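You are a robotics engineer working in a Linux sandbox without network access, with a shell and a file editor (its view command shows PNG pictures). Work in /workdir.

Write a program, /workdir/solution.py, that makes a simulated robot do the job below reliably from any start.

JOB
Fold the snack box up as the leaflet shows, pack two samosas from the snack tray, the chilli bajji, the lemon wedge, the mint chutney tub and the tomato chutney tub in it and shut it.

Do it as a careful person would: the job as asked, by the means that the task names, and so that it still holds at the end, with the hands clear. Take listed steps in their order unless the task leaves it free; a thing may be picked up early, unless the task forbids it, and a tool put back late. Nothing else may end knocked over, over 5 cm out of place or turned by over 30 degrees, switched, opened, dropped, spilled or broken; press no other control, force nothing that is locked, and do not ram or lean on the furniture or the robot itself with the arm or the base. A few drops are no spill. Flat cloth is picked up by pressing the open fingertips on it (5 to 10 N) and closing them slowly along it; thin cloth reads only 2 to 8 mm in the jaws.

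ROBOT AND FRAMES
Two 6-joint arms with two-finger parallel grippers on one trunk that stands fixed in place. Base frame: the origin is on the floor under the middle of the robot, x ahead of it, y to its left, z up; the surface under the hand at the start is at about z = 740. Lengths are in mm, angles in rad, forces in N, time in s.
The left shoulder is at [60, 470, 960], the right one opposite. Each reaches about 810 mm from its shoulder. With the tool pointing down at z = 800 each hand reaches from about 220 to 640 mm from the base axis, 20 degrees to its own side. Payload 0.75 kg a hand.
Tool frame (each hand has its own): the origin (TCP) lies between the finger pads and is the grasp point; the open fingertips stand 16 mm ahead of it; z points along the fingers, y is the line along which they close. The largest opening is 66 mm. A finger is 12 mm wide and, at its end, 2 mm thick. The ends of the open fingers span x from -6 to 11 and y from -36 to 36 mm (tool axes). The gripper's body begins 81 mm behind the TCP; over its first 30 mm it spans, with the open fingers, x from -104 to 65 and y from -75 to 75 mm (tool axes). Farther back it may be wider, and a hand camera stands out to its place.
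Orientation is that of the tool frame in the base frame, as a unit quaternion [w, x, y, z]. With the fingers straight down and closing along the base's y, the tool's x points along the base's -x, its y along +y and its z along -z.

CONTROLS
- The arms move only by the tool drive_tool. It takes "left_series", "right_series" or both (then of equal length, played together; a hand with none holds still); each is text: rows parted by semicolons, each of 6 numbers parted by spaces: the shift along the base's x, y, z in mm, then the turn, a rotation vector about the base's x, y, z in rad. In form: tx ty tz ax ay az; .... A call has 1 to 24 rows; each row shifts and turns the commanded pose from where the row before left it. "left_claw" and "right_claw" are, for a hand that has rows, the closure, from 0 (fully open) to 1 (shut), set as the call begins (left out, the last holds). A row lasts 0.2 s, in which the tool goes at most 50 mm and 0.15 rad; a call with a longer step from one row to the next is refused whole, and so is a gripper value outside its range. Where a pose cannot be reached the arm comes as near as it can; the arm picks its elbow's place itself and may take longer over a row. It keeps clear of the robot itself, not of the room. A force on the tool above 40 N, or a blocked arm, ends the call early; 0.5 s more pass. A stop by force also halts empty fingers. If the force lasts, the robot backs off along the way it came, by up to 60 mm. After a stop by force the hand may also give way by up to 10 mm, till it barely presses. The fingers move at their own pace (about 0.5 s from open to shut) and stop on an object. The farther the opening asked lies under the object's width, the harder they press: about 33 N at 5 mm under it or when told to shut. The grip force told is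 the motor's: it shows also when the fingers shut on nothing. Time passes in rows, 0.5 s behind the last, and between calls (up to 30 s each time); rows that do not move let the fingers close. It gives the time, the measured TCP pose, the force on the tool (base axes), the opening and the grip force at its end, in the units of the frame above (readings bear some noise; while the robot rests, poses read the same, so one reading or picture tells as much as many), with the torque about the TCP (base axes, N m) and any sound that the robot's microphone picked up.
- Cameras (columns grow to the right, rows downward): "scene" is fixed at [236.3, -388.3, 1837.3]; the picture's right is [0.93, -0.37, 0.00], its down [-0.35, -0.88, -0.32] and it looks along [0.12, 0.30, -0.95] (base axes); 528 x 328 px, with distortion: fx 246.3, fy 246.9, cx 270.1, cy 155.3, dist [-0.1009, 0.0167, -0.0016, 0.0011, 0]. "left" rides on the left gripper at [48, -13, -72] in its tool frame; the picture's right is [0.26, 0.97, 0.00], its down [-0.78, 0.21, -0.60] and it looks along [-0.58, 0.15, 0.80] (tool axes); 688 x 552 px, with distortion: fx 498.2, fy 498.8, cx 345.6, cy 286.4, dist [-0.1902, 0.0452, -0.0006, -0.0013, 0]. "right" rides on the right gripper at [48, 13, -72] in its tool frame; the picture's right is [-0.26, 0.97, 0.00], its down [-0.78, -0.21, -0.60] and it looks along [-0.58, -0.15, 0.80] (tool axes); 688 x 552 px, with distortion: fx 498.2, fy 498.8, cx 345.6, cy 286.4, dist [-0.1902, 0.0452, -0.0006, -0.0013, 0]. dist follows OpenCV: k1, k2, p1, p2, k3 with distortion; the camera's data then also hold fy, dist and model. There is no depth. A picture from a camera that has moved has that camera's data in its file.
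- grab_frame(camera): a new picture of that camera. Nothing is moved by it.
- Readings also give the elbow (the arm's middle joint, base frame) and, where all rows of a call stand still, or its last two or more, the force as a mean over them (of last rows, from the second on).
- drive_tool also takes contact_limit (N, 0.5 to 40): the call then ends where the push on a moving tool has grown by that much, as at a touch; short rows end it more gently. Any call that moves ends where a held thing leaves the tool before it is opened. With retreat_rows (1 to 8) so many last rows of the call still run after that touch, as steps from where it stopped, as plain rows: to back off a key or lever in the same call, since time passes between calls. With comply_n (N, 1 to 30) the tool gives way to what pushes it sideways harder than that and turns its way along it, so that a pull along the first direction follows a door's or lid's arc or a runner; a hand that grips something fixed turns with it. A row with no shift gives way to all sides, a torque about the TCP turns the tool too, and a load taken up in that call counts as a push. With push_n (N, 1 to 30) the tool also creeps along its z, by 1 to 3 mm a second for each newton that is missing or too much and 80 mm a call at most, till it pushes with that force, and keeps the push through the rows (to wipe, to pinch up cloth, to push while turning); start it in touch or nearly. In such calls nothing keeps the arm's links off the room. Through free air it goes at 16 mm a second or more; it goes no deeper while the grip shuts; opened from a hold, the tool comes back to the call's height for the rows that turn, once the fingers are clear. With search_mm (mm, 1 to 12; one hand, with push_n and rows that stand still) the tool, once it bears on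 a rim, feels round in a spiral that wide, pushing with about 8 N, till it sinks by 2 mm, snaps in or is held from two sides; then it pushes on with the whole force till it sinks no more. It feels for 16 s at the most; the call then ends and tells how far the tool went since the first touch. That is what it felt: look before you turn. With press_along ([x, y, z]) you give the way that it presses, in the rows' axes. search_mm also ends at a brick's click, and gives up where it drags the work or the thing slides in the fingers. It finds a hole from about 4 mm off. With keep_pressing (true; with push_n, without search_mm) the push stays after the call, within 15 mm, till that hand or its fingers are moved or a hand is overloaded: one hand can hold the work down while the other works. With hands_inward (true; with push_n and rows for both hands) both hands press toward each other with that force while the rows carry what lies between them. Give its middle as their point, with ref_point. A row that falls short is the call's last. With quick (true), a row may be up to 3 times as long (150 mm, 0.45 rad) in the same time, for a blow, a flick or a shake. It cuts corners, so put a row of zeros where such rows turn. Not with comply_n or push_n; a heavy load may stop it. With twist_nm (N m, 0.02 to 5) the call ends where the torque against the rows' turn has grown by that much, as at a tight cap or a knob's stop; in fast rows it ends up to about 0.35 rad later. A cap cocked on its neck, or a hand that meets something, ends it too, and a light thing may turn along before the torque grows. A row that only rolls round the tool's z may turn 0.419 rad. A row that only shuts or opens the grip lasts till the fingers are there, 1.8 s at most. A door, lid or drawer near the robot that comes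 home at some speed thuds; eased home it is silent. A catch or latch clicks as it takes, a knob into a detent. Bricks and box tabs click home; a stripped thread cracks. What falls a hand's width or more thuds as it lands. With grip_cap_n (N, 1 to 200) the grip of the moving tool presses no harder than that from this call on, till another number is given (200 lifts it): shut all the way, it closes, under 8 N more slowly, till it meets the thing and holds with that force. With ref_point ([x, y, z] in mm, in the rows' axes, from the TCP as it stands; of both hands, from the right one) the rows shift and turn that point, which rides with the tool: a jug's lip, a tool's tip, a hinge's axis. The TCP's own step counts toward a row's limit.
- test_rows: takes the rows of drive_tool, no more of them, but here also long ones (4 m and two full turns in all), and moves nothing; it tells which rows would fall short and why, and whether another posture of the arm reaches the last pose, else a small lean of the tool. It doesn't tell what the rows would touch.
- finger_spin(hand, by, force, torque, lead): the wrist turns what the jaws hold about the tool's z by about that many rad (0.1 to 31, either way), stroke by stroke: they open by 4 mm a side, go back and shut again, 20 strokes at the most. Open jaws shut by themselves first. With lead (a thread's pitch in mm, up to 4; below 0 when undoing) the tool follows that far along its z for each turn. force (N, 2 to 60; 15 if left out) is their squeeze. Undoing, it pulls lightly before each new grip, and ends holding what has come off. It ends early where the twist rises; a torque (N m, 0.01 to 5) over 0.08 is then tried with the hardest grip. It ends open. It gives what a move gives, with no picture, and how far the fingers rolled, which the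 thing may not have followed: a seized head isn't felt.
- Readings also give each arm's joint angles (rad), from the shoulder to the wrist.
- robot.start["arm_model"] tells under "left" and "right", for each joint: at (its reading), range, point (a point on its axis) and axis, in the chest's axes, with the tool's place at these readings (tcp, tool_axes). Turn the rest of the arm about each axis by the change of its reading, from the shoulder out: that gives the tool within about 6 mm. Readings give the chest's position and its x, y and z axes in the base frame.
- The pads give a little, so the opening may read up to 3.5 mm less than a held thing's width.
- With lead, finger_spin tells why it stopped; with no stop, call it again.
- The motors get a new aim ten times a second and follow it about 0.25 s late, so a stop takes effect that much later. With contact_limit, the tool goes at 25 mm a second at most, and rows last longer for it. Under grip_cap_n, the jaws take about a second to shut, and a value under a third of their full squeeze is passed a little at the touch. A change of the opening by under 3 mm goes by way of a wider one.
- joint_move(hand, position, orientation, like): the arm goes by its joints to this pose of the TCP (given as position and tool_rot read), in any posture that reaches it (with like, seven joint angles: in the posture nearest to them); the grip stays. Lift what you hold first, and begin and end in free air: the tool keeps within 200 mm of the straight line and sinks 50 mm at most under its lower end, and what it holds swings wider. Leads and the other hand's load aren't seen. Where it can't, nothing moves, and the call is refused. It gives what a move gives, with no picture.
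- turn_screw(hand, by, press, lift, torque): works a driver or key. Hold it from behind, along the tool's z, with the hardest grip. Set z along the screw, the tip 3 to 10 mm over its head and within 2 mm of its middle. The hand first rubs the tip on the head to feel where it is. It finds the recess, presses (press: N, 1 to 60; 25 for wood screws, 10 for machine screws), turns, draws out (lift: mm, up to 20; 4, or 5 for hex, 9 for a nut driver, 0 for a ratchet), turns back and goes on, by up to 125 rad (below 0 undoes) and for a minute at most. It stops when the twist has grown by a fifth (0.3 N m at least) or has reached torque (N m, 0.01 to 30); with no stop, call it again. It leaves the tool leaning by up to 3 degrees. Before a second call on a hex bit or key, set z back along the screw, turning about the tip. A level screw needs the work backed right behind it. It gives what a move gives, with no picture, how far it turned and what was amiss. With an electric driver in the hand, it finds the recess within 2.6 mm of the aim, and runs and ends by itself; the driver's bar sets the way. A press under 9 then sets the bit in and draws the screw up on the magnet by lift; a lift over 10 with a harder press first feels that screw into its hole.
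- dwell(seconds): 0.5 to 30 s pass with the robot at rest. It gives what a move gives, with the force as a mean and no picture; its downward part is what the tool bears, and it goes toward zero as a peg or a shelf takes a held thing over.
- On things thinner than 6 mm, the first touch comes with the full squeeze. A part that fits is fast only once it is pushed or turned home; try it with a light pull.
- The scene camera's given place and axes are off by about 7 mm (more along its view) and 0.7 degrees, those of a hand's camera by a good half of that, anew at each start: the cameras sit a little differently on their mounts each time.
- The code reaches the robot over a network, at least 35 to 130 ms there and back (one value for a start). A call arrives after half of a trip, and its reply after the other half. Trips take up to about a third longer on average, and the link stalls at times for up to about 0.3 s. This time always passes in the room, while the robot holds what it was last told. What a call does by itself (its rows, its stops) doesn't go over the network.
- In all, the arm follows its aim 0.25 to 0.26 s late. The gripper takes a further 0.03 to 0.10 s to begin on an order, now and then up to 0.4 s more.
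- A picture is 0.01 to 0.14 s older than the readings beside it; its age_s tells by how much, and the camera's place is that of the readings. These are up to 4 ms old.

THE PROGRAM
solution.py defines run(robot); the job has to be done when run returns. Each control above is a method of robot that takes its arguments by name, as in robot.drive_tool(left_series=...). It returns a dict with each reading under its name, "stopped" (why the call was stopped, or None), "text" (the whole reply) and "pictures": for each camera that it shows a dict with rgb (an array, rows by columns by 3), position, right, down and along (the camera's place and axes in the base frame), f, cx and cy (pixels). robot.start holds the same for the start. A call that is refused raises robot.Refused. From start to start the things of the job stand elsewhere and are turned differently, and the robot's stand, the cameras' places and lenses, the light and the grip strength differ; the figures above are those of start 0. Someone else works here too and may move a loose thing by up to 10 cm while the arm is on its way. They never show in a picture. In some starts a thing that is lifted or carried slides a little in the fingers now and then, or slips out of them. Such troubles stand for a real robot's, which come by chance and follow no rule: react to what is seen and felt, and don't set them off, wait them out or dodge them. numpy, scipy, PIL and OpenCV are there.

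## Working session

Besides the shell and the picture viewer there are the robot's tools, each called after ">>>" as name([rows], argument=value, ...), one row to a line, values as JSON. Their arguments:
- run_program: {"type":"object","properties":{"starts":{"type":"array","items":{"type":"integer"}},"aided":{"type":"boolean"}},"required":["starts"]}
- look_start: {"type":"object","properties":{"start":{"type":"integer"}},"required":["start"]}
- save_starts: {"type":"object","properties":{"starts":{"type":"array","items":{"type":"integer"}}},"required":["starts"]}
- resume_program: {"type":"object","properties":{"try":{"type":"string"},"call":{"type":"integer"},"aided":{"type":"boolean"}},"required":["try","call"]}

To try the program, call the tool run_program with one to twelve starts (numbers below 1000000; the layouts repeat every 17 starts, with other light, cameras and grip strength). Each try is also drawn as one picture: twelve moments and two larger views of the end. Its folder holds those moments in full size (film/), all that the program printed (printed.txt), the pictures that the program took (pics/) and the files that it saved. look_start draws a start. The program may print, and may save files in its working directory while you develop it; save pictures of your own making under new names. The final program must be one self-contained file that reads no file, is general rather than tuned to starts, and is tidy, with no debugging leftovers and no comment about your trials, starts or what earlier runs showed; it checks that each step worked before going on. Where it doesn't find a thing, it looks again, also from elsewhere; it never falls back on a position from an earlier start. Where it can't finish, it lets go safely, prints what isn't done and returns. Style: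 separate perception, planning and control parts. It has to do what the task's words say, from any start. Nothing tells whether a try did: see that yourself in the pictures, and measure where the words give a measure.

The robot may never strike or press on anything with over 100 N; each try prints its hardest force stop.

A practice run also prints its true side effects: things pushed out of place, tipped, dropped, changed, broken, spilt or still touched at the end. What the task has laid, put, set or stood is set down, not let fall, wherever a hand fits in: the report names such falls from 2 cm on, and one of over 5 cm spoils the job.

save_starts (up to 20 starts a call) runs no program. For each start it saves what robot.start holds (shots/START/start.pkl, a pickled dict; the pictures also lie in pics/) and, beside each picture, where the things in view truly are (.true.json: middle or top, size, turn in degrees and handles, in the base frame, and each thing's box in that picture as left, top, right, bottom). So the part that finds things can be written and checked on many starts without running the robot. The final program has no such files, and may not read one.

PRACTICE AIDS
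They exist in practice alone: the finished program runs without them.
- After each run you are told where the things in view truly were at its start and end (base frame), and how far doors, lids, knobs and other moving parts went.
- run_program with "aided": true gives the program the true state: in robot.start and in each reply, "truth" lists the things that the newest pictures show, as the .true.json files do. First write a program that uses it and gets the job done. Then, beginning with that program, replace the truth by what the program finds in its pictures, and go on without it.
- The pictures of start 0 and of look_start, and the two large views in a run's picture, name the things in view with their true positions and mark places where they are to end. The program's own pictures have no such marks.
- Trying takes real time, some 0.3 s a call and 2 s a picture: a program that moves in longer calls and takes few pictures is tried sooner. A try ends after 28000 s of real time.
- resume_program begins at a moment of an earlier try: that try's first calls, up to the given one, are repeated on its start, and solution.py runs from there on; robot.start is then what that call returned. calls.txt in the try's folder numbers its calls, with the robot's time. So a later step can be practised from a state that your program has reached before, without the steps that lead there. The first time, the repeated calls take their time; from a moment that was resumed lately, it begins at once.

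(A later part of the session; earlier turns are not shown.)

```bash
cd /workdir; cat solution.py; wc -l src/*; cat dev/lib.py; ls runs | tail -8
```

```text
exec(open('/workdir/dev/lib.py').read())
def run(robot): drive(robot, snaps=False)
   403 src/a_geometry.py
   600 src/b_perception.py
   220 src/c_control.py
   314 src/d_planning.py
   321 src/e_folding.py
   122 src/f_packing.py
   766 src/g_job.py
  2746 total
import glob,pickle,json,sys,os,time,traceback
for _f in sorted(glob.glob('/workdir/src/[a-z]_*.py')): exec(compile(open(_f).read(),_f,'exec'))
np.set_printoptions(precision=1,suppress=True,linewidth=200)
def overlay(view,sg=None,things=(),world=None):
    im=(255*(view.rgb/255.)**0.7).astype(np.uint8).copy(); e=sg and sg.edges
    if e is not None:
        for p,a,c,cl in zip(e['uv'],sg.agree,e['on_card'],e['clear']):
            if cl: cv2.circle(im,tuple(np.round(p*16).astype(int)),24 if view.camera!='scene' else 6,((0,255,255) if a else (255,0,255)) if c else ((0,200,0) if a else (255,0,0)),-1,cv2.LINE_AA,4)
    for t in things:
        uv=view.lens.pixels(apply(inverse(world.camera(view))@t.pose,t.kind.points)).astype(np.int32); cv2.polylines(im,[cv2.convexHull(uv)],True,(0,0,255),1,cv2.LINE_AA); cv2.putText(im,t.name[:3],tuple(uv.mean(0).astype(int)),0,.5,(0,0,255),1)
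    return im
def sheet(ims,cols,path='/workdir/v/a.png',scale=1):
    ims=[cv2.resize(i,None,fx=scale,fy=scale,interpolation=cv2.INTER_AREA) if scale!=1 else i for i in ims]
    H=max(i.shape[0] for i in ims);W=max(i.shape[1] for i in ims); S=np.zeros((H*-(-len(ims)//cols),W*cols,3),np.uint8)
    for k,i in enumerate(ims): S[k//cols*H:k//cols*H+i.shape[0],k%cols*W:k%cols*W+i.shape[1]]=i
    cv2.imwrite(path,S[:,:,::-1])
SHORT=lambda n:n.replace('snack box ','').replace('right ','R').replace('left ','L').replace(' wall','').replace(' ','').replace('front','f').replace('back','b').replace('lidw','w').replace('lidf','f').replace('walltop','top')
class Proxy:
    "logs calls; keeps the newest truth"
    def __init__(s,robot,n=0): s.r=robot; s.start=robot.start; s.Refused=robot.Refused; s.n=n; s.truth={}; s.f=open('dbg.txt','w'); s.last=robot.start; s.take(robot.start); s.t0=time.time()
    def take(s,r):
        t=r.get('truth'); t=t['things'] if isinstance(t,dict) else (t or []); s.fresh=[]
        for k in t:
            n=k['name']; n=n+'2' if n in s.fresh else n
            s.truth[n]=k; s.fresh.append(n)
    def __getattr__(s,m):
        if m.startswith('__'): raise AttributeError(m)
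        def f(**kw):
            r=getattr(s.r,m)(**kw); s.n+=1; s.take(r)
            if 't' in r: s.last=r
            for l in r['text'].split('\n'):
                if l and not l.startswith(('left_','right_','t:','chest','taken','stops so far')) and 'allow' not in l: s.log('   !',l[:150])
            return r
        return f
    def log(s,*a): print('[%d]'%s.n,*a,file=s.f,flush=True)
    def state(s,job):
        "truth of the creases that changed since last told"
        told=s.__dict__.setdefault('told',{}); out=[]
        for n in s.fresh:
            if 'now' in s.truth[n] and abs(s.truth[n]['now']-told.get(n,0))>1.2: told[n]=s.truth[n]['now']; out.append('%s=%.0f'%(SHORT(n),told[n]))
        b=s.truth.get('snack box')
        if b and 'snack box' in s.fresh and b.get('tilt'): out.append('tilt %s'%b['tilt'])
        return ' '.join(out)
def truebox(px):
    b=px.truth['snack box']; return on_table(*b['centre'][:2],rad(b['yaw']-90))
def save(name,im): cv2.imwrite(name+'.jpg',im[:,:,::-1],[cv2.IMWRITE_JPEG_QUALITY,80])
def setup(job,px,snaps=True):
    global trace
    said={}
    def trace(tag,o=None,*more):
        w=job.world; name='%03d'%px.n
        if tag=='look':
            sg=more[0]; save(name,overlay(o,sg)); d=''
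            if 'snack box' in px.fresh:
                if not hasattr(job,'offset') or px.n<17: job.offset=w.box()@inverse(truebox(px))
                E=inverse(job.offset@truebox(px))@w.box(); d='err %.1f %.1f %.1f'%(*E[:2,3],np.degrees(yaw_of(E)))
            ch={n:a for n,a in w.angles().items() if abs(a-said.get(n,0))>.03}; said.update(ch)
            px.log(tag,o.camera[0],'%d/%d'%(sg._count(None,True),sg.sought()),'at %.0f %.0f %.0f'%(*w.x[:2],np.degrees(w.x[2])),d,' '.join('%s=%.0f'%(SHORT(n),np.degrees(a)) for n,a in ch.items()),'|',px.state(job))
        elif tag=='things':
            save(name,overlay(o,None,more[0],w)); px.log(tag,o.camera[0],', '.join('%s %.0f %.0f m%.1f%s'%(t.name[:3],*t.place()[:2],t.misfit,'' if t.whole==1 else '/%.1f'%t.whole) for t in more[0]))
        elif isinstance(o,Arm):
            Bi=inverse(w.box()); p=apply(Bi@o.pose(),TIP); px.log(tag,o.hand[0],p.round(0),'lag',(Bi[:3,:3]@o.lag()).round(1),'ex',(Bi[:3,:3]@o.exerted()).round(0),'w',o.opening,'sq %.0f'%o.squeeze)
            if more and snaps: v=o.look(); save('%03d'%px.n,overlay(v)); px.log('snap |',px.state(job))
        else: px.log(tag,o,*more)
def jdump(name,job):
    extra={k:v for k,v in job.__dict__.items() if k not in('robot','world','rig','arms','plan','left','right')}
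    pl=job.plan; pickle.dump((job.robot.n,job.world.__dict__,{h:{k:v for k,v in a.__dict__.items() if k not in('rig','world')} for h,a in job.arms.items()},extra,(pl.leaflet,pl.tray,[(t.name,t.pose) for t in pl.things],job.rig.clicks)),open(name+'.pkl','wb'))
def jload(path,robot):
    n,wd,ad,extra,(lf,tr,th,cl)=pickle.load(open(path,'rb')); px=Proxy(robot,n); w=World.__new__(World); w.__dict__=wd; wd.setdefault('locked',set())
    rig=Rig.__new__(Rig); rig.robot=px; rig.world=w; rig.arms={}; rig.clicks=cl
    for h in ad: a=rig.arms[h]=Arm.__new__(Arm); a.__dict__=dict(ad[h],rig=rig,world=w)
    job=Job.__new__(Job); job.robot=px; job.world=w; job.rig=rig; job.arms=rig.arms; job.left,job.right=rig.arms['left'],rig.arms['right']; job.plan=pl=PackPlanner(rig)
    pl.leaflet,pl.tray,pl.things=lf,tr,[Thing(*t) for t in th]; job.__dict__.update(extra)
    return job,px
def drive(robot,resume=None,last=99,snaps=True,tries=None,halt=False):
    "resume=(run number, step index): goes on with that step"
    global TRIES
    if tries: TRIES=tries
    if resume: job,px=jload(glob.glob('/workdir/runs/%s*/s%02d.pkl'%resume)[0],robot)
    else: px=Proxy(robot); job=Job(px)
    setup(job,px,snaps); steps=job.steps()
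    try:
        for i in range(resume[1] if resume else 0,min(last+1,len(steps))):
            jdump('s%02d'%i,job); px.log('==== STEP',i,steps[i][0],'wall %.0f cpu %.0f'%(time.time()-px.t0,time.process_time()))
            if halt: steps[i][1](); job.states=[{}]; continue
            t=job.attempt(steps[i][1])
            if t is not None: px.log('GAVE UP',t); return
        jdump('s%02d'%(i+1),job); job.stand_clear(); px.log('==== END wall %.0f cpu %.0f'%(time.time()-px.t0,time.process_time()))
    except Exception: px.log('CRASH',traceback.format_exc()[-700:])
def pic(path):
    p=json.load(open(path[:-4]+'.json')); p['rgb']=cv2.imread(path)[:,:,::-1].copy(); return p
def view_of(path,opening=66):
    p=pic(path); cam=os.path.basename(path)[:-4].split('_')[1]
    if cam=='scene': return View(cam,p)
    return View(cam,p,joints_for(cam,given_camera_pose(p)@inverse(nominal_mount(cam))),opening)
def things(k):
    out={}
    for cam in ('left','right','scene'):
        t=json.load(open('/workdir/shots/%d/pics/000_%s.true.json'%(k,cam)))['things']; seen=[]
        for a in t:
            n=a['name']; n=n+'2' if n in seen else n; seen.append(n); out[n]=a
    return out
052_start7
053_start2
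054_start2
055_start2
056_start2
057_start2
058_start8
059_start0
```

>>> run_program(starts=[0,1,2,4,5,6,7,9,10,11,12,13], aided=true)

```text
start 0: the program ran to its end; ended at 1338 s after 573 calls; force stops 0; side effects: none; picture: runs/060_start0/film.png
truly, at the start (base frame, mm): snack box middle [461.0, 15.0, 741.0], turned 158.0 degrees; samosa middle [375.0, 326.0, 762.0], turned -34.0 degrees; snack box inside top [460.0, 13.0, 743.0], turned 158.0 degrees; samosa middle [430.0, 365.0, 762.0], turned 26.0 degrees; chilli bajji middle [450.0, 465.0, 756.0], turned 56.0 degrees; lemon wedge middle [500.0, 437.0, 755.0], turned 66.0 degrees; mint chutney tub middle [421.0, -384.0, 755.0], turned 104.0 degrees; tomato chutney tub middle [470.0, -486.0, 755.0], turned 14.0 degrees; snack box right back ear middle [304.0, -50.0, 741.0], turned to 0.0 degrees (shut 90.0, open 0.0); snack box right front ear middle [396.0, 174.0, 741.0], turned to -0.0 degrees (shut 90.0, open 0.0); snack tray middle [438.0, 395.0, 746.0], turned -34.0 degrees; snack box right side middle [349.0, 61.0, 741.0], turned to 0.0 degrees (shut 90.0, open 0.0); snack box right lid wing middle [267.0, -164.0, 741.0], turned to 0.0 degrees (shut 90.0, open 0.0); snack box back wall middle [415.0, -97.0, 741.0], turned to -0.0 degrees (shut 90.0, open 0.0); snack box lid middle [370.0, -204.0, 741.0], turned to 0.0 degrees (shut 90.0, open 0.0); snack box inner wall middle [528.0, 176.0, 741.0], turned to 0.0 degrees (shut 90.0, open 0.0)
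truly, at the end (base frame, mm): snack box inside top [391.0, 5.0, 743.0], turned -180.0 degrees; snack tray middle [439.0, 393.0, 746.0], turned -34.0 degrees; snack box wall top middle [390.0, 100.0, 790.0], turned to 90.5 degrees (shut 90.0, open 0.0); snack box front wall middle [390.0, 104.0, 766.0], turned to 89.4 degrees (shut 90.0, open 0.0); snack box back wall middle [392.0, -91.0, 766.0], turned to 87.5 degrees (shut 90.0, open 0.0); snack box inner wall middle [390.0, 97.0, 766.0], turned to 88.6 degrees (shut 90.0, open 0.0); snack box lid flap middle [390.0, 92.0, 764.0], turned to 85.5 degrees (shut 90.0, open 0.0)
truly, parts that move: snack box right back ear turns from 90 (shut) to 0 (open) degrees: 0 at the start, -12.2 to 149.4 on the way, 89.4 at the end; snack box right front ear turns from 90 (shut) to 0 (open) degrees: -0 at the start, -0.7 to 150 on the way, 89.6 at the end; snack box right side turns from 90 (shut) to 0 (open) degrees: 0 at the start, 0 to 140.4 on the way, 89.2 at the end; snack box right lid wing turns from 90 (shut) to 0 (open) degrees: 0 at the start, 0 to 169.1 on the way, 99.9 at the end; snack box back wall turns from 90 (shut) to 0 (open) degrees: -0 at the start, -0.8 to 90.5 on the way, 87.5 at the end; snack box lid turns from 90 (shut) to 0 (open) degrees: 0 at the start, -1 to 94.2 on the way, 94.2 at the end; snack box inner wall turns from 90 (shut) to 0 (open) degrees: 0 at the start, 0 to 109.9 on the way, 88.6 at the end; snack box lid flap turns from 90 (shut) to 0 (open) degrees: 0 at the start, -18.8 to 96.3 on the way, 85.5 at the end

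start 1: the program ran to its end; ended at 1056 s after 416 calls; force stops 0; side effects: none; picture: runs/060_start1/film.png
truly, at the start (base frame, mm): snack box middle [469.0, 71.0, 741.0], turned -179.0 degrees; samosa middle [437.0, 501.0, 762.0], turned 178.0 degrees; snack box inside top [469.0, 70.0, 743.0], turned -179.0 degrees; samosa middle [504.0, 510.0, 762.0], turned 118.0 degrees; chilli bajji middle [371.0, 423.0, 756.0], turned -152.0 degrees; lemon wedge middle [340.0, 472.0, 755.0], turned -142.0 degrees; mint chutney tub middle [467.0, -361.0, 755.0], turned 55.0 degrees; tomato chutney tub middle [414.0, -472.0, 755.0], turned 47.0 degrees; snack tray middle [415.0, 479.0, 746.0], turned 118.0 degrees; snack box inner wall middle [465.0, 246.0, 741.0], turned to 0.0 degrees (shut 90.0, open 0.0); snack box wall top middle [465.0, 220.0, 741.0], turned to -0.0 degrees (shut 90.0, open 0.0); snack box front wall middle [466.0, 192.0, 741.0], turned to -0.0 degrees (shut 90.0, open 0.0); snack box right front ear middle [345.0, 191.0, 741.0], turned to -0.0 degrees (shut 90.0, open 0.0); snack box left front ear middle [586.0, 197.0, 741.0], turned to -0.0 degrees (shut 90.0, open 0.0); snack box right side middle [348.0, 69.0, 741.0], turned to 0.0 degrees (shut 90.0, open 0.0); snack box left side middle [590.0, 74.0, 741.0], turned to 0.0 degrees (shut 90.0, open 0.0)
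truly, at the end (base frame, mm): snack box middle [379.0, 37.0, 741.0], turned -170.0 degrees; samosa middle [437.0, 501.0, 762.0], turned 178.0 degrees; snack box inside top [379.0, 35.0, 743.0], turned -170.0 degrees; samosa middle [504.0, 510.0, 762.0], turned 118.0 degrees; chilli bajji middle [371.0, 423.0, 756.0], turned -152.0 degrees; lemon wedge middle [340.0, 472.0, 755.0], turned -142.0 degrees; mint chutney tub middle [467.0, -361.0, 755.0], turned 55.0 degrees; tomato chutney tub middle [414.0, -472.0, 755.0], turned 47.0 degrees; snack box lid flap middle [432.0, -263.0, 882.0], turned to -6.5 degrees (shut 90.0, open 0.0); snack box right lid wing middle [320.0, -181.0, 838.0], turned to 77.3 degrees (shut 90.0, open 0.0); snack tray middle [415.0, 479.0, 746.0], turned 118.0 degrees; snack box lid middle [416.0, -171.0, 821.0], turned to -1.8 degrees (shut 90.0, open 0.0); snack box wall top middle [363.0, 129.0, 789.0], turned to 90.8 degrees (shut 90.0, open 0.0); snack box front wall middle [362.0, 132.0, 766.0], turned to 89.4 degrees (shut 90.0, open 0.0); snack box left lid wing middle [525.0, -155.0, 823.0], turned to 0.8 degrees (shut 90.0, open 0.0); snack box inner wall middle [363.0, 125.0, 766.0], turned to 88.3 degrees (shut 90.0, open 0.0)
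truly, parts that move: snack box inner wall turns from 90 (shut) to 0 (open) degrees: 0 at the start, 0 to 109.9 on the way, 88.3 at the end; snack box wall top turns from 90 (shut) to 0 (open) degrees: -0 at the start, -0 to 97.2 on the way, 90.8 at the end; snack box front wall turns from 90 (shut) to 0 (open) degrees: -0 at the start, -0 to 90.6 on the way, 89.4 at the end; snack box right front ear turns from 90 (shut) to 0 (open) degrees: -0 at the start, -5 to 149.1 on the way, 89.6 at the end; snack box left front ear turns from 90 (shut) to 0 (open) degrees: -0 at the start, -9.3 to 148.8 on the way, 89.6 at the end; snack box right side turns from 90 (shut) to 0 (open) degrees: 0 at the start, 0 to 142.1 on the way, 90.9 at the end; snack box left side turns from 90 (shut) to 0 (open) degrees: 0 at the start, 0 to 139 on the way, 91.2 at the end; snack box lid flap turns from 90 (shut) to 0 (open) degrees: 0 at the start, -18.4 to 2.2 on the way, -6.5 at the end

start 2: the program ran to its end; ended at 1038 s after 397 calls; force stops 0; side effects: none; picture: runs/060_start2/film.png
truly, at the start (base frame, mm): snack box middle [424.0, -28.0, 741.0], turned 170.0 degrees; samosa middle [589.0, 349.0, 762.0], turned -73.0 degrees; snack box inside top [423.0, -29.0, 743.0], turned 170.0 degrees; samosa middle [558.0, 410.0, 762.0], turned -133.0 degrees; chilli bajji middle [684.0, 313.0, 756.0], turned -43.0 degrees; lemon wedge middle [648.0, 268.0, 755.0], turned -33.0 degrees; mint chutney tub middle [380.0, -489.0, 755.0], turned -46.0 degrees; tomato chutney tub middle [504.0, -466.0, 755.0], turned -18.0 degrees; snack box right back ear middle [284.0, -125.0, 741.0], turned to 0.0 degrees (shut 90.0, open 0.0); snack box back wall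 middle [403.0, -147.0, 741.0], turned to -0.0 degrees (shut 90.0, open 0.0); snack box right side middle [305.0, -7.0, 741.0], turned to 0.0 degrees (shut 90.0, open 0.0); snack box right lid wing middle [273.0, -244.0, 741.0], turned to 0.0 degrees (shut 90.0, open 0.0); snack box lid middle [383.0, -260.0, 741.0], turned to 0.0 degrees (shut 90.0, open 0.0); snack box left back ear middle [521.0, -167.0, 741.0], turned to 0.0 degrees (shut 90.0, open 0.0); snack box left side middle [542.0, -49.0, 741.0], turned to 0.0 degrees (shut 90.0, open 0.0); snack box right front ear middle [326.0, 114.0, 741.0], turned to -0.0 degrees (shut 90.0, open 0.0)
truly, at the end (base frame, mm): snack box middle [402.0, 32.0, 741.0], turned -176.0 degrees; samosa middle [589.0, 349.0, 762.0], turned -73.0 degrees; snack box inside top [402.0, 30.0, 743.0], turned -176.0 degrees; samosa middle [558.0, 410.0, 762.0], turned -133.0 degrees; chilli bajji middle [684.0, 313.0, 756.0], turned -43.0 degrees; lemon wedge middle [648.0, 268.0, 755.0], turned -33.0 degrees; mint chutney tub middle [380.0, -489.0, 755.0], turned -46.0 degrees; tomato chutney tub middle [504.0, -466.0, 755.0], turned -18.0 degrees; snack box lid flap middle [422.0, -258.0, 900.0], turned to -7.2 degrees (shut 90.0, open 0.0); snack box right lid wing middle [320.0, -169.0, 847.0], turned to 77.9 degrees (shut 90.0, open 0.0); snack box lid middle [416.0, -172.0, 831.0], turned to 1.8 degrees (shut 90.0, open 0.0); snack box left lid wing middle [527.0, -166.0, 833.0], turned to 0.8 degrees (shut 90.0, open 0.0); snack box wall top middle [395.0, 125.0, 789.0], turned to 91.5 degrees (shut 90.0, open 0.0); snack box front wall middle [395.0, 129.0, 766.0], turned to 89.4 degrees (shut 90.0, open 0.0); snack box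 inner wall middle [396.0, 122.0, 766.0], turned to 87.6 degrees (shut 90.0, open 0.0); snack tray middle [616.0, 336.0, 746.0], turned -133.0 degrees
truly, parts that move: snack box right back ear turns from 90 (shut) to 0 (open) degrees: 0 at the start, -21.4 to 148.9 on the way, 87.9 at the end; snack box back wall turns from 90 (shut) to 0 (open) degrees: -0 at the start, -1.3 to 90.5 on the way, 38.4 at the end; snack box right side turns from 90 (shut) to 0 (open) degrees: 0 at the start, 0 to 143.8 on the way, 91.3 at the end; snack box right lid wing turns from 90 (shut) to 0 (open) degrees: 0 at the start, 0 to 136.4 on the way, 77.9 at the end; snack box lid turns from 90 (shut) to 0 (open) degrees: 0 at the start, -2.3 to 14.8 on the way, 1.8 at the end; snack box left back ear turns from 90 (shut) to 0 (open) degrees: 0 at the start, -9.9 to 149 on the way, 87.9 at the end; snack box left side turns from 90 (shut) to 0 (open) degrees: 0 at the start, 0 to 139.3 on the way, 91.2 at the end; snack box right front ear turns from 90 (shut) to 0 (open) degrees: -0 at the start, -8.8 to 150.1 on the way, 89.6 at the end

start 4: the program ran to its end; ended at 1312 s after 516 calls; force stops 0; side effects: none; picture: runs/060_start4/film.png
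truly, at the start (base frame, mm): snack box middle [380.0, -4.0, 741.0], turned 174.0 degrees; samosa middle [682.0, 363.0, 762.0], turned 165.0 degrees; snack box inside top [380.0, -6.0, 743.0], turned 174.0 degrees; samosa middle [749.0, 357.0, 762.0], turned 105.0 degrees; chilli bajji middle [601.0, 301.0, 756.0], turned -165.0 degrees; lemon wedge middle [581.0, 356.0, 755.0], turned -155.0 degrees; mint chutney tub middle [533.0, -470.0, 755.0], turned -131.0 degrees; tomato chutney tub middle [537.0, -384.0, 755.0], turned -121.0 degrees; snack box back wall middle [368.0, -125.0, 741.0], turned to -0.0 degrees (shut 90.0, open 0.0); snack box lid middle [356.0, -239.0, 741.0], turned to 0.0 degrees (shut 90.0, open 0.0); snack box left back ear middle [488.0, -136.0, 741.0], turned to 0.0 degrees (shut 90.0, open 0.0); snack box left lid wing middle [466.0, -254.0, 741.0], turned to 0.0 degrees (shut 90.0, open 0.0); snack box right back ear middle [248.0, -112.0, 741.0], turned to 0.0 degrees (shut 90.0, open 0.0); snack box right lid wing middle [246.0, -232.0, 741.0], turned to 0.0 degrees (shut 90.0, open 0.0); snack box left side middle [500.0, -16.0, 741.0], turned to 0.0 degrees (shut 90.0, open 0.0); snack box lid flap middle [345.0, -350.0, 741.0], turned to 0.0 degrees (shut 90.0, open 0.0)
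truly, at the end (base frame, mm): snack box middle [395.0, 12.0, 741.0], turned 177.0 degrees; samosa middle [427.0, 60.0, 761.0], turned 88.0 degrees; snack box inside top [395.0, 11.0, 743.0], turned 177.0 degrees; samosa middle [799.0, 388.0, 762.0], turned 99.0 degrees; chilli bajji middle [639.0, 315.0, 756.0], turned -165.0 degrees; lemon wedge middle [619.0, 368.0, 755.0], turned -155.0 degrees; mint chutney tub middle [533.0, -470.0, 755.0], turned -131.0 degrees; tomato chutney tub middle [537.0, -384.0, 755.0], turned -121.0 degrees; snack box lid flap middle [380.0, -262.0, 908.0], turned to 52.5 degrees (shut 90.0, open 0.0); snack box right lid wing middle [296.0, -178.0, 845.0], turned to 102.5 degrees (shut 90.0, open 0.0); snack box lid middle [383.0, -193.0, 829.0], turned to 3.7 degrees (shut 90.0, open 0.0); snack box left lid wing middle [472.0, -188.0, 845.0], turned to 100.6 degrees (shut 90.0, open 0.0); snack box wall top middle [400.0, 106.0, 789.0], turned to 91.2 degrees (shut 90.0, open 0.0); snack box back wall middle [388.0, -104.0, 756.0], turned to 36.5 degrees (shut 90.0, open 0.0); snack box right back ear middle [321.0, -78.0, 765.0], turned to 88.5 degrees (shut 90.0, open 0.0); snack box left back ear middle [459.0, -85.0, 765.0], turned to 88.2 degrees (shut 90.0, open 0.0)
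truly, parts that move: snack box back wall turns from 90 (shut) to 0 (open) degrees: -0 at the start, -1.2 to 43.8 on the way, 36.5 at the end; snack box lid turns from 90 (shut) to 0 (open) degrees: 0 at the start, -1 to 14.6 on the way, 3.7 at the end; snack box left back ear turns from 90 (shut) to 0 (open) degrees: 0 at the start, -8.8 to 149.7 on the way, 88.2 at the end; snack box left lid wing turns from 90 (shut) to 0 (open) degrees: 0 at the start, 0 to 169.3 on the way, 100.6 at the end; snack box right back ear turns from 90 (shut) to 0 (open) degrees: 0 at the start, -14.6 to 150.1 on the way, 88.5 at the end; snack box right lid wing turns from 90 (shut) to 0 (open) degrees: 0 at the start, 0 to 172 on the way, 102.5 at the end; snack box left side turns from 90 (shut) to 0 (open) degrees: 0 at the start, 0 to 138.8 on the way, 91.1 at the end; snack box lid flap turns from 90 (shut) to 0 (open) degrees: 0 at the start, -19 to 96 on the way, 52.5 at the end

start 5: the program ran to its end; ended at 1460 s after 616 calls; force stops 0; side effects: none; picture: runs/060_start5/film.png
truly, at the start (base frame, mm): snack box middle [437.0, 62.0, 741.0], turned 176.0 degrees; samosa middle [574.0, 366.0, 762.0], turned 87.0 degrees; snack box inside top [437.0, 60.0, 743.0], turned 176.0 degrees; samosa middle [581.0, 299.0, 762.0], turned 27.0 degrees; chilli bajji middle [497.0, 433.0, 756.0], turned 117.0 degrees; lemon wedge middle [546.0, 463.0, 755.0], turned 127.0 degrees; mint chutney tub middle [377.0, -496.0, 755.0], turned -133.0 degrees; tomato chutney tub middle [276.0, -292.0, 755.0], turned 101.0 degrees; snack tray middle [552.0, 388.0, 746.0], turned 27.0 degrees; snack box right back ear middle [309.0, -50.0, 741.0], turned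 to 0.0 degrees (shut 90.0, open 0.0); snack box back wall middle [429.0, -59.0, 741.0], turned to -0.0 degrees (shut 90.0, open 0.0); snack box inner wall middle [448.0, 237.0, 741.0], turned to 0.0 degrees (shut 90.0, open 0.0); snack box right side middle [316.0, 70.0, 741.0], turned to 0.0 degrees (shut 90.0, open 0.0); snack box wall top middle [446.0, 210.0, 741.0], turned to -0.0 degrees (shut 90.0, open 0.0); snack box right lid wing middle [311.0, -170.0, 741.0], turned to 0.0 degrees (shut 90.0, open 0.0); snack box lid middle [422.0, -174.0, 741.0], turned to 0.0 degrees (shut 90.0, open 0.0)
truly, at the end (base frame, mm): snack box inside top [397.0, -6.0, 743.0], turned 169.0 degrees; snack tray middle [554.0, 385.0, 746.0], turned 28.0 degrees; snack box back wall middle [379.0, -100.0, 766.0], turned to 87.5 degrees (shut 90.0, open 0.0); snack box wall top middle [415.0, 88.0, 789.0], turned to 91.1 degrees (shut 90.0, open 0.0); snack box front wall middle [416.0, 91.0, 766.0], turned to 89.4 degrees (shut 90.0, open 0.0); snack box inner wall middle [414.0, 84.0, 766.0], turned to 88.0 degrees (shut 90.0, open 0.0); snack box lid flap middle [414.0, 80.0, 765.0], turned to 85.8 degrees (shut 90.0, open 0.0)
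truly, parts that move: snack box right back ear turns from 90 (shut) to 0 (open) degrees: 0 at the start, -9.4 to 150 on the way, 89.4 at the end; snack box back wall turns from 90 (shut) to 0 (open) degrees: -0 at the start, -1.9 to 90.5 on the way, 87.5 at the end; snack box inner wall turns from 90 (shut) to 0 (open) degrees: 0 at the start, 0 to 110.3 on the way, 88 at the end; snack box right side turns from 90 (shut) to 0 (open) degrees: 0 at the start, 0 to 139.1 on the way, 89.4 at the end; snack box wall top turns from 90 (shut) to 0 (open) degrees: -0 at the start, -0 to 97.9 on the way, 91.1 at the end; snack box right lid wing turns from 90 (shut) to 0 (open) degrees: 0 at the start, 0 to 168.6 on the way, 99.3 at the end; snack box lid turns from 90 (shut) to 0 (open) degrees: 0 at the start, -1 to 93.9 on the way, 93.9 at the end; snack box lid flap turns from 90 (shut) to 0 (open) degrees: 0 at the start, -20.1 to 100.7 on the way, 85.8 at the end

start 6: the program ran to its end; ended at 1155 s after 457 calls; force stops 0; side effects: none; picture: runs/060_start6/film.png
truly, at the start (base frame, mm): snack box middle [332.0, 39.0, 741.0], turned 174.0 degrees; samosa middle [391.0, 365.0, 762.0], turned -40.0 degrees; snack box inside top [332.0, 37.0, 743.0], turned 174.0 degrees; samosa middle [333.0, 399.0, 762.0], turned -100.0 degrees; chilli bajji middle [490.0, 386.0, 756.0], turned -10.0 degrees; lemon wedge middle [485.0, 329.0, 755.0], turned 0.0 degrees; mint chutney tub middle [263.0, -388.0, 755.0], turned -67.0 degrees; tomato chutney tub middle [377.0, -389.0, 755.0], turned -102.0 degrees; snack box back wall middle [319.0, -81.0, 741.0], turned to -0.0 degrees (shut 90.0, open 0.0); snack tray middle [421.0, 369.0, 746.0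], turned -100.0 degrees; snack box left back ear middle [439.0, -94.0, 741.0], turned to 0.0 degrees (shut 90.0, open 0.0); snack box left side middle [452.0, 26.0, 741.0], turned to 0.0 degrees (shut 90.0, open 0.0); snack box inner wall middle [351.0, 213.0, 741.0], turned to 0.0 degrees (shut 90.0, open 0.0); snack box right back ear middle [200.0, -68.0, 741.0], turned to 0.0 degrees (shut 90.0, open 0.0); snack box wall top middle [348.0, 186.0, 741.0], turned to -0.0 degrees (shut 90.0, open 0.0); snack box right side middle [212.0, 52.0, 741.0], turned to 0.0 degrees (shut 90.0, open 0.0)
truly, at the end (base frame, mm): snack box middle [393.0, 21.0, 741.0], turned 178.0 degrees; samosa middle [391.0, 365.0, 762.0], turned -40.0 degrees; snack box inside top [393.0, 20.0, 743.0], turned 178.0 degrees; samosa middle [333.0, 399.0, 762.0], turned -100.0 degrees; chilli bajji middle [490.0, 386.0, 756.0], turned -10.0 degrees; lemon wedge middle [485.0, 329.0, 755.0], turned 0.0 degrees; mint chutney tub middle [263.0, -388.0, 755.0], turned -67.0 degrees; tomato chutney tub middle [378.0, -513.0, 755.0], turned -103.0 degrees; snack box lid flap middle [383.0, -263.0, 907.0], turned to -4.7 degrees (shut 90.0, open 0.0); snack tray middle [421.0, 369.0, 746.0], turned -100.0 degrees; snack box right lid wing middle [290.0, -167.0, 849.0], turned to 78.0 degrees (shut 90.0, open 0.0); snack box lid middle [386.0, -180.0, 834.0], turned to 3.4 degrees (shut 90.0, open 0.0); snack box left lid wing middle [497.0, -186.0, 836.0], turned to 0.8 degrees (shut 90.0, open 0.0); snack box wall top middle [396.0, 115.0, 790.0], turned to 90.0 degrees (shut 90.0, open 0.0); snack box front wall middle [396.0, 118.0, 766.0], turned to 89.4 degrees (shut 90.0, open 0.0); snack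 box inner wall middle [396.0, 111.0, 766.0], turned to 89.2 degrees (shut 90.0, open 0.0)
truly, parts that move: snack box back wall turns from 90 (shut) to 0 (open) degrees: -0 at the start, -1.7 to 90.5 on the way, 39 at the end; snack box left back ear turns from 90 (shut) to 0 (open) degrees: 0 at the start, -9.2 to 149.3 on the way, 88 at the end; snack box left side turns from 90 (shut) to 0 (open) degrees: 0 at the start, 0 to 139 on the way, 91.2 at the end; snack box inner wall turns from 90 (shut) to 0 (open) degrees: 0 at the start, 0 to 109.8 on the way, 89.2 at the end; snack box right back ear turns from 90 (shut) to 0 (open) degrees: 0 at the start, -16.7 to 148.8 on the way, 87.8 at the end; snack box wall top turns from 90 (shut) to 0 (open) degrees: -0 at the start, -0 to 97.8 on the way, 90 at the end; snack box right side turns from 90 (shut) to 0 (open) degrees: 0 at the start, 0 to 142.1 on the way, 90.4 at the end; snack box lid flap turns from 90 (shut) to 0 (open) degrees: 0 at the start, -16.3 to 2.3 on the way, -4.7 at the end

start 7: the program ran to its end; ended at 1193 s after 463 calls; force stops 0; side effects: none; picture: runs/060_start7/film.png
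truly, at the start (base frame, mm): snack box middle [359.0, -87.0, 741.0], turned -161.0 degrees; samosa middle [406.0, 247.0, 762.0], turned -28.0 degrees; snack box inside top [359.0, -88.0, 743.0], turned -161.0 degrees; samosa middle [456.0, 292.0, 762.0], turned 32.0 degrees; chilli bajji middle [467.0, 393.0, 756.0], turned 62.0 degrees; lemon wedge middle [519.0, 370.0, 755.0], turned 72.0 degrees; mint chutney tub middle [627.0, -444.0, 755.0], turned 63.0 degrees; tomato chutney tub middle [336.0, -577.0, 755.0], turned -10.0 degrees; snack box left front ear middle [433.0, 68.0, 741.0], turned to -0.0 degrees (shut 90.0, open 0.0); snack box inner wall middle [302.0, 79.0, 741.0], turned to 0.0 degrees (shut 90.0, open 0.0); snack box wall top middle [311.0, 54.0, 741.0], turned to -0.0 degrees (shut 90.0, open 0.0); snack box front wall middle [320.0, 28.0, 741.0], turned to -0.0 degrees (shut 90.0, open 0.0); snack tray middle [462.0, 322.0, 746.0], turned -28.0 degrees; snack box right side middle [245.0, -126.0, 741.0], turned to 0.0 degrees (shut 90.0, open 0.0); snack box back wall middle [398.0, -201.0, 741.0], turned to -0.0 degrees (shut 90.0, open 0.0); snack box right back ear middle [284.0, -239.0, 741.0], turned to 0.0 degrees (shut 90.0, open 0.0)
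truly, at the end (base frame, mm): snack box middle [385.0, 16.0, 741.0], turned -179.0 degrees; samosa middle [406.0, 247.0, 762.0], turned -28.0 degrees; snack box inside top [385.0, 14.0, 743.0], turned -179.0 degrees; samosa middle [456.0, 292.0, 762.0], turned 32.0 degrees; chilli bajji middle [467.0, 393.0, 756.0], turned 62.0 degrees; lemon wedge middle [519.0, 370.0, 755.0], turned 72.0 degrees; mint chutney tub middle [627.0, -444.0, 755.0], turned 63.0 degrees; tomato chutney tub middle [336.0, -577.0, 755.0], turned -10.0 degrees; snack box lid flap middle [390.0, -283.0, 890.0], turned to -1.1 degrees (shut 90.0, open 0.0); snack box right lid wing middle [292.0, -187.0, 840.0], turned to 78.0 degrees (shut 90.0, open 0.0); snack box lid middle [388.0, -194.0, 823.0], turned to 3.0 degrees (shut 90.0, open 0.0); snack tray middle [462.0, 322.0, 746.0], turned -28.0 degrees; snack box left lid wing middle [499.0, -194.0, 825.0], turned to 0.8 degrees (shut 90.0, open 0.0); snack box wall top middle [383.0, 109.0, 789.0], turned to 91.3 degrees (shut 90.0, open 0.0); snack box front wall middle [383.0, 113.0, 766.0], turned to 89.4 degrees (shut 90.0, open 0.0); snack box inner wall middle [383.0, 106.0, 766.0], turned to 87.8 degrees (shut 90.0, open 0.0)
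truly, parts that move: snack box left front ear turns from 90 (shut) to 0 (open) degrees: -0 at the start, -9.9 to 147.7 on the way, 89.6 at the end; snack box inner wall turns from 90 (shut) to 0 (open) degrees: 0 at the start, 0 to 106.2 on the way, 87.8 at the end; snack box wall top turns from 90 (shut) to 0 (open) degrees: -0 at the start, -0 to 97.6 on the way, 91.3 at the end; snack box front wall turns from 90 (shut) to 0 (open) degrees: -0 at the start, -0 to 90.6 on the way, 89.4 at the end; snack box right side turns from 90 (shut) to 0 (open) degrees: 0 at the start, 0 to 144.6 on the way, 90.8 at the end; snack box back wall turns from 90 (shut) to 0 (open) degrees: -0 at the start, -0.8 to 90.5 on the way, 33.9 at the end; snack box right back ear turns from 90 (shut) to 0 (open) degrees: 0 at the start, -23.7 to 150.3 on the way, 88.7 at the end; snack box right lid wing turns from 90 (shut) to 0 (open) degrees: 0 at the start, 0 to 136.5 on the way, 78 at the end

start 9: the program ran to its end; ended at 589 s after 232 calls; force stops 2, the hardest at 50 N; side effects: none; picture: runs/060_start9/film.png
truly, at the start (base frame, mm): snack box middle [362.0, -20.0, 741.0], turned 165.0 degrees; samosa middle [375.0, 367.0, 762.0], turned -128.0 degrees; snack box inside top [361.0, -22.0, 743.0], turned 165.0 degrees; samosa middle [406.0, 426.0, 762.0], turned 172.0 degrees; chilli bajji middle [400.0, 268.0, 756.0], turned -98.0 degrees; lemon wedge middle [342.0, 271.0, 755.0], turned -88.0 degrees; mint chutney tub middle [549.0, -372.0, 755.0], turned -14.0 degrees; tomato chutney tub middle [376.0, -478.0, 755.0], turned -30.0 degrees; snack tray middle [380.0, 337.0, 746.0], turned 172.0 degrees; snack box back wall middle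 [329.0, -137.0, 741.0], turned to -0.0 degrees (shut 90.0, open 0.0); snack box right back ear middle [214.0, -104.0, 741.0], turned to 0.0 degrees (shut 90.0, open 0.0); snack box inner wall middle [408.0, 148.0, 741.0], turned to 0.0 degrees (shut 90.0, open 0.0); snack box left back ear middle [446.0, -168.0, 741.0], turned to 0.0 degrees (shut 90.0, open 0.0); snack box lid middle [299.0, -248.0, 741.0], turned to 0.0 degrees (shut 90.0, open 0.0); snack box wall top middle [401.0, 122.0, 741.0], turned to -0.0 degrees (shut 90.0, open 0.0); snack box right side middle [245.0, 12.0, 741.0], turned to 0.0 degrees (shut 90.0, open 0.0)
truly, at the end (base frame, mm): snack box middle [364.0, -44.0, 742.0], turned -173.0 degrees; samosa middle [375.0, 367.0, 762.0], turned -128.0 degrees; snack box inside top [365.0, -46.0, 743.0], turned -173.0 degrees; samosa middle [406.0, 426.0, 762.0], turned 172.0 degrees; chilli bajji middle [400.0, 268.0, 756.0], turned -98.0 degrees; lemon wedge middle [342.0, 271.0, 755.0], turned -88.0 degrees; mint chutney tub middle [549.0, -372.0, 755.0], turned -14.0 degrees; tomato chutney tub middle [376.0, -478.0, 755.0], turned -30.0 degrees; snack tray middle [380.0, 337.0, 746.0], turned 172.0 degrees; snack box lid flap middle [405.0, -389.0, 742.0], turned to 0.1 degrees (shut 90.0, open 0.0); snack box right lid wing middle [283.0, -295.0, 742.0], turned to 0.2 degrees (shut 90.0, open 0.0); snack box lid middle [392.0, -278.0, 741.0], turned to 0.1 degrees (shut 90.0, open 0.0); snack box right back ear middle [272.0, -176.0, 763.0], turned to -9.0 degrees (shut 90.0, open 0.0); snack box left lid wing middle [503.0, -269.0, 742.0], turned to 1.2 degrees (shut 90.0, open 0.0); snack box back wall middle [379.0, -164.0, 742.0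], turned to -0.1 degrees (shut 90.0, open 0.0); snack box inner wall middle [344.0, 130.0, 742.0], turned to 0.0 degrees (shut 90.0, open 0.0)
truly, parts that move: snack box back wall turns from 90 (shut) to 0 (open) degrees: -0 at the start, -0.3 to 6.2 on the way, -0.1 at the end; snack box right back ear turns from 90 (shut) to 0 (open) degrees: 0 at the start, -22.4 to 0.1 on the way, -9 at the end; snack box inner wall turns from 90 (shut) to 0 (open) degrees: 0 at the start, 0 to 0 on the way, 0 at the end; snack box left back ear turns from 90 (shut) to 0 (open) degrees: 0 at the start, -9.3 to 0.2 on the way, -0.9 at the end; snack box lid turns from 90 (shut) to 0 (open) degrees: 0 at the start, -0.2 to 0.2 on the way, 0.1 at the end; snack box wall top turns from 90 (shut) to 0 (open) degrees: -0 at the start, -0 to -0 on the way, 0 at the end; snack box right side turns from 90 (shut) to 0 (open) degrees: 0 at the start, 0 to 144.1 on the way, 74 at the end; snack box lid flap turns from 90 (shut) to 0 (open) degrees: 0 at the start, 0 to 0.2 on the way, 0.1 at the end

start 10: the program ran to its end; ended at 942 s after 370 calls; force stops 0; side effects: none; picture: runs/060_start10/film.png
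truly, at the start (base frame, mm): snack box middle [419.0, 44.0, 741.0], turned -176.0 degrees; samosa middle [577.0, 458.0, 762.0], turned -146.0 degrees; snack box inside top [419.0, 43.0, 743.0], turned -176.0 degrees; samosa middle [594.0, 393.0, 762.0], turned -86.0 degrees; chilli bajji middle [678.0, 337.0, 756.0], turned -56.0 degrees; lemon wedge middle [634.0, 300.0, 755.0], turned -46.0 degrees; mint chutney tub middle [360.0, -512.0, 755.0], turned -71.0 degrees; tomato chutney tub middle [368.0, -385.0, 755.0], turned 74.0 degrees; snack box right back ear middle [307.0, -84.0, 741.0], turned to 0.0 degrees (shut 90.0, open 0.0); snack box back wall middle [428.0, -76.0, 741.0], turned to -0.0 degrees (shut 90.0, open 0.0); snack box right lid wing middle [325.0, -202.0, 741.0], turned to 0.0 degrees (shut 90.0, open 0.0); snack box right side middle [299.0, 36.0, 741.0], turned to 0.0 degrees (shut 90.0, open 0.0); snack box lid middle [435.0, -192.0, 741.0], turned to 0.0 degrees (shut 90.0, open 0.0); snack box left back ear middle [548.0, -68.0, 741.0], turned to 0.0 degrees (shut 90.0, open 0.0); snack box left lid wing middle [546.0, -187.0, 741.0], turned to 0.0 degrees (shut 90.0, open 0.0); snack box left side middle [540.0, 52.0, 741.0], turned to 0.0 degrees (shut 90.0, open 0.0)
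truly, at the end (base frame, mm): snack box middle [372.0, 24.0, 741.0], turned 175.0 degrees; samosa middle [577.0, 458.0, 762.0], turned -146.0 degrees; snack box inside top [372.0, 22.0, 743.0], turned 175.0 degrees; samosa middle [594.0, 393.0, 762.0], turned -86.0 degrees; chilli bajji middle [678.0, 337.0, 756.0], turned -56.0 degrees; lemon wedge middle [634.0, 300.0, 755.0], turned -46.0 degrees; mint chutney tub middle [360.0, -512.0, 755.0], turned -71.0 degrees; tomato chutney tub middle [368.0, -385.0, 755.0], turned 74.0 degrees; snack box lid flap middle [347.0, -260.0, 907.0], turned to -1.2 degrees (shut 90.0, open 0.0); snack box lid middle [354.0, -178.0, 833.0], turned to 3.4 degrees (shut 90.0, open 0.0); snack box right lid wing middle [260.0, -159.0, 849.0], turned to 79.0 degrees (shut 90.0, open 0.0); snack box left lid wing middle [465.0, -190.0, 835.0], turned to 0.9 degrees (shut 90.0, open 0.0); snack box wall top middle [381.0, 117.0, 790.0], turned to 90.1 degrees (shut 90.0, open 0.0); snack box front wall middle [381.0, 120.0, 766.0], turned to 89.4 degrees (shut 90.0, open 0.0); snack box inner wall middle [380.0, 113.0, 766.0], turned to 89.0 degrees (shut 90.0, open 0.0); snack box back wall middle [362.0, -91.0, 757.0], turned to 38.8 degrees (shut 90.0, open 0.0)
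truly, parts that move: snack box right back ear turns from 90 (shut) to 0 (open) degrees: 0 at the start, -12.1 to 149.7 on the way, 88.3 at the end; snack box back wall turns from 90 (shut) to 0 (open) degrees: -0 at the start, -1.6 to 90.5 on the way, 38.8 at the end; snack box right lid wing turns from 90 (shut) to 0 (open) degrees: 0 at the start, 0 to 138.6 on the way, 79 at the end; snack box right side turns from 90 (shut) to 0 (open) degrees: 0 at the start, 0 to 140.4 on the way, 90.8 at the end; snack box lid turns from 90 (shut) to 0 (open) degrees: 0 at the start, -1 to 16.1 on the way, 3.4 at the end; snack box left back ear turns from 90 (shut) to 0 (open) degrees: 0 at the start, -8.7 to 146.1 on the way, 86.3 at the end; snack box left lid wing turns from 90 (shut) to 0 (open) degrees: 0 at the start, 0 to 1.4 on the way, 0.9 at the end; snack box left side turns from 90 (shut) to 0 (open) degrees: 0 at the start, 0 to 138.7 on the way, 89.2 at the end

start 11: the program ran to its end; ended at 1097 s after 429 calls; force stops 0; side effects: none; picture: runs/060_start11/film.png
truly, at the start (base frame, mm): snack box middle [472.0, -16.0, 741.0], turned 179.0 degrees; samosa middle [528.0, 332.0, 762.0], turned 45.0 degrees; snack box inside top [472.0, -18.0, 743.0], turned 179.0 degrees; samosa middle [499.0, 393.0, 762.0], turned 105.0 degrees; chilli bajji middle [405.0, 432.0, 756.0], turned 135.0 degrees; lemon wedge middle [442.0, 476.0, 755.0], turned 145.0 degrees; mint chutney tub middle [418.0, -469.0, 755.0], turned 57.0 degrees; tomato chutney tub middle [658.0, -376.0, 755.0], turned -22.0 degrees; snack box right front ear middle [354.0, 109.0, 741.0], turned to -0.0 degrees (shut 90.0, open 0.0); snack box inner wall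 middle [476.0, 159.0, 741.0], turned to 0.0 degrees (shut 90.0, open 0.0); snack box wall top middle [475.0, 132.0, 741.0], turned to -0.0 degrees (shut 90.0, open 0.0); snack box front wall middle [475.0, 105.0, 741.0], turned to -0.0 degrees (shut 90.0, open 0.0); snack box lid flap middle [466.0, -363.0, 741.0], turned to 0.0 degrees (shut 90.0, open 0.0); snack box right side middle [352.0, -14.0, 741.0], turned to 0.0 degrees (shut 90.0, open 0.0); snack tray middle [472.0, 407.0, 746.0], turned 45.0 degrees; snack box left front ear middle [595.0, 104.0, 741.0], turned to -0.0 degrees (shut 90.0, open 0.0)
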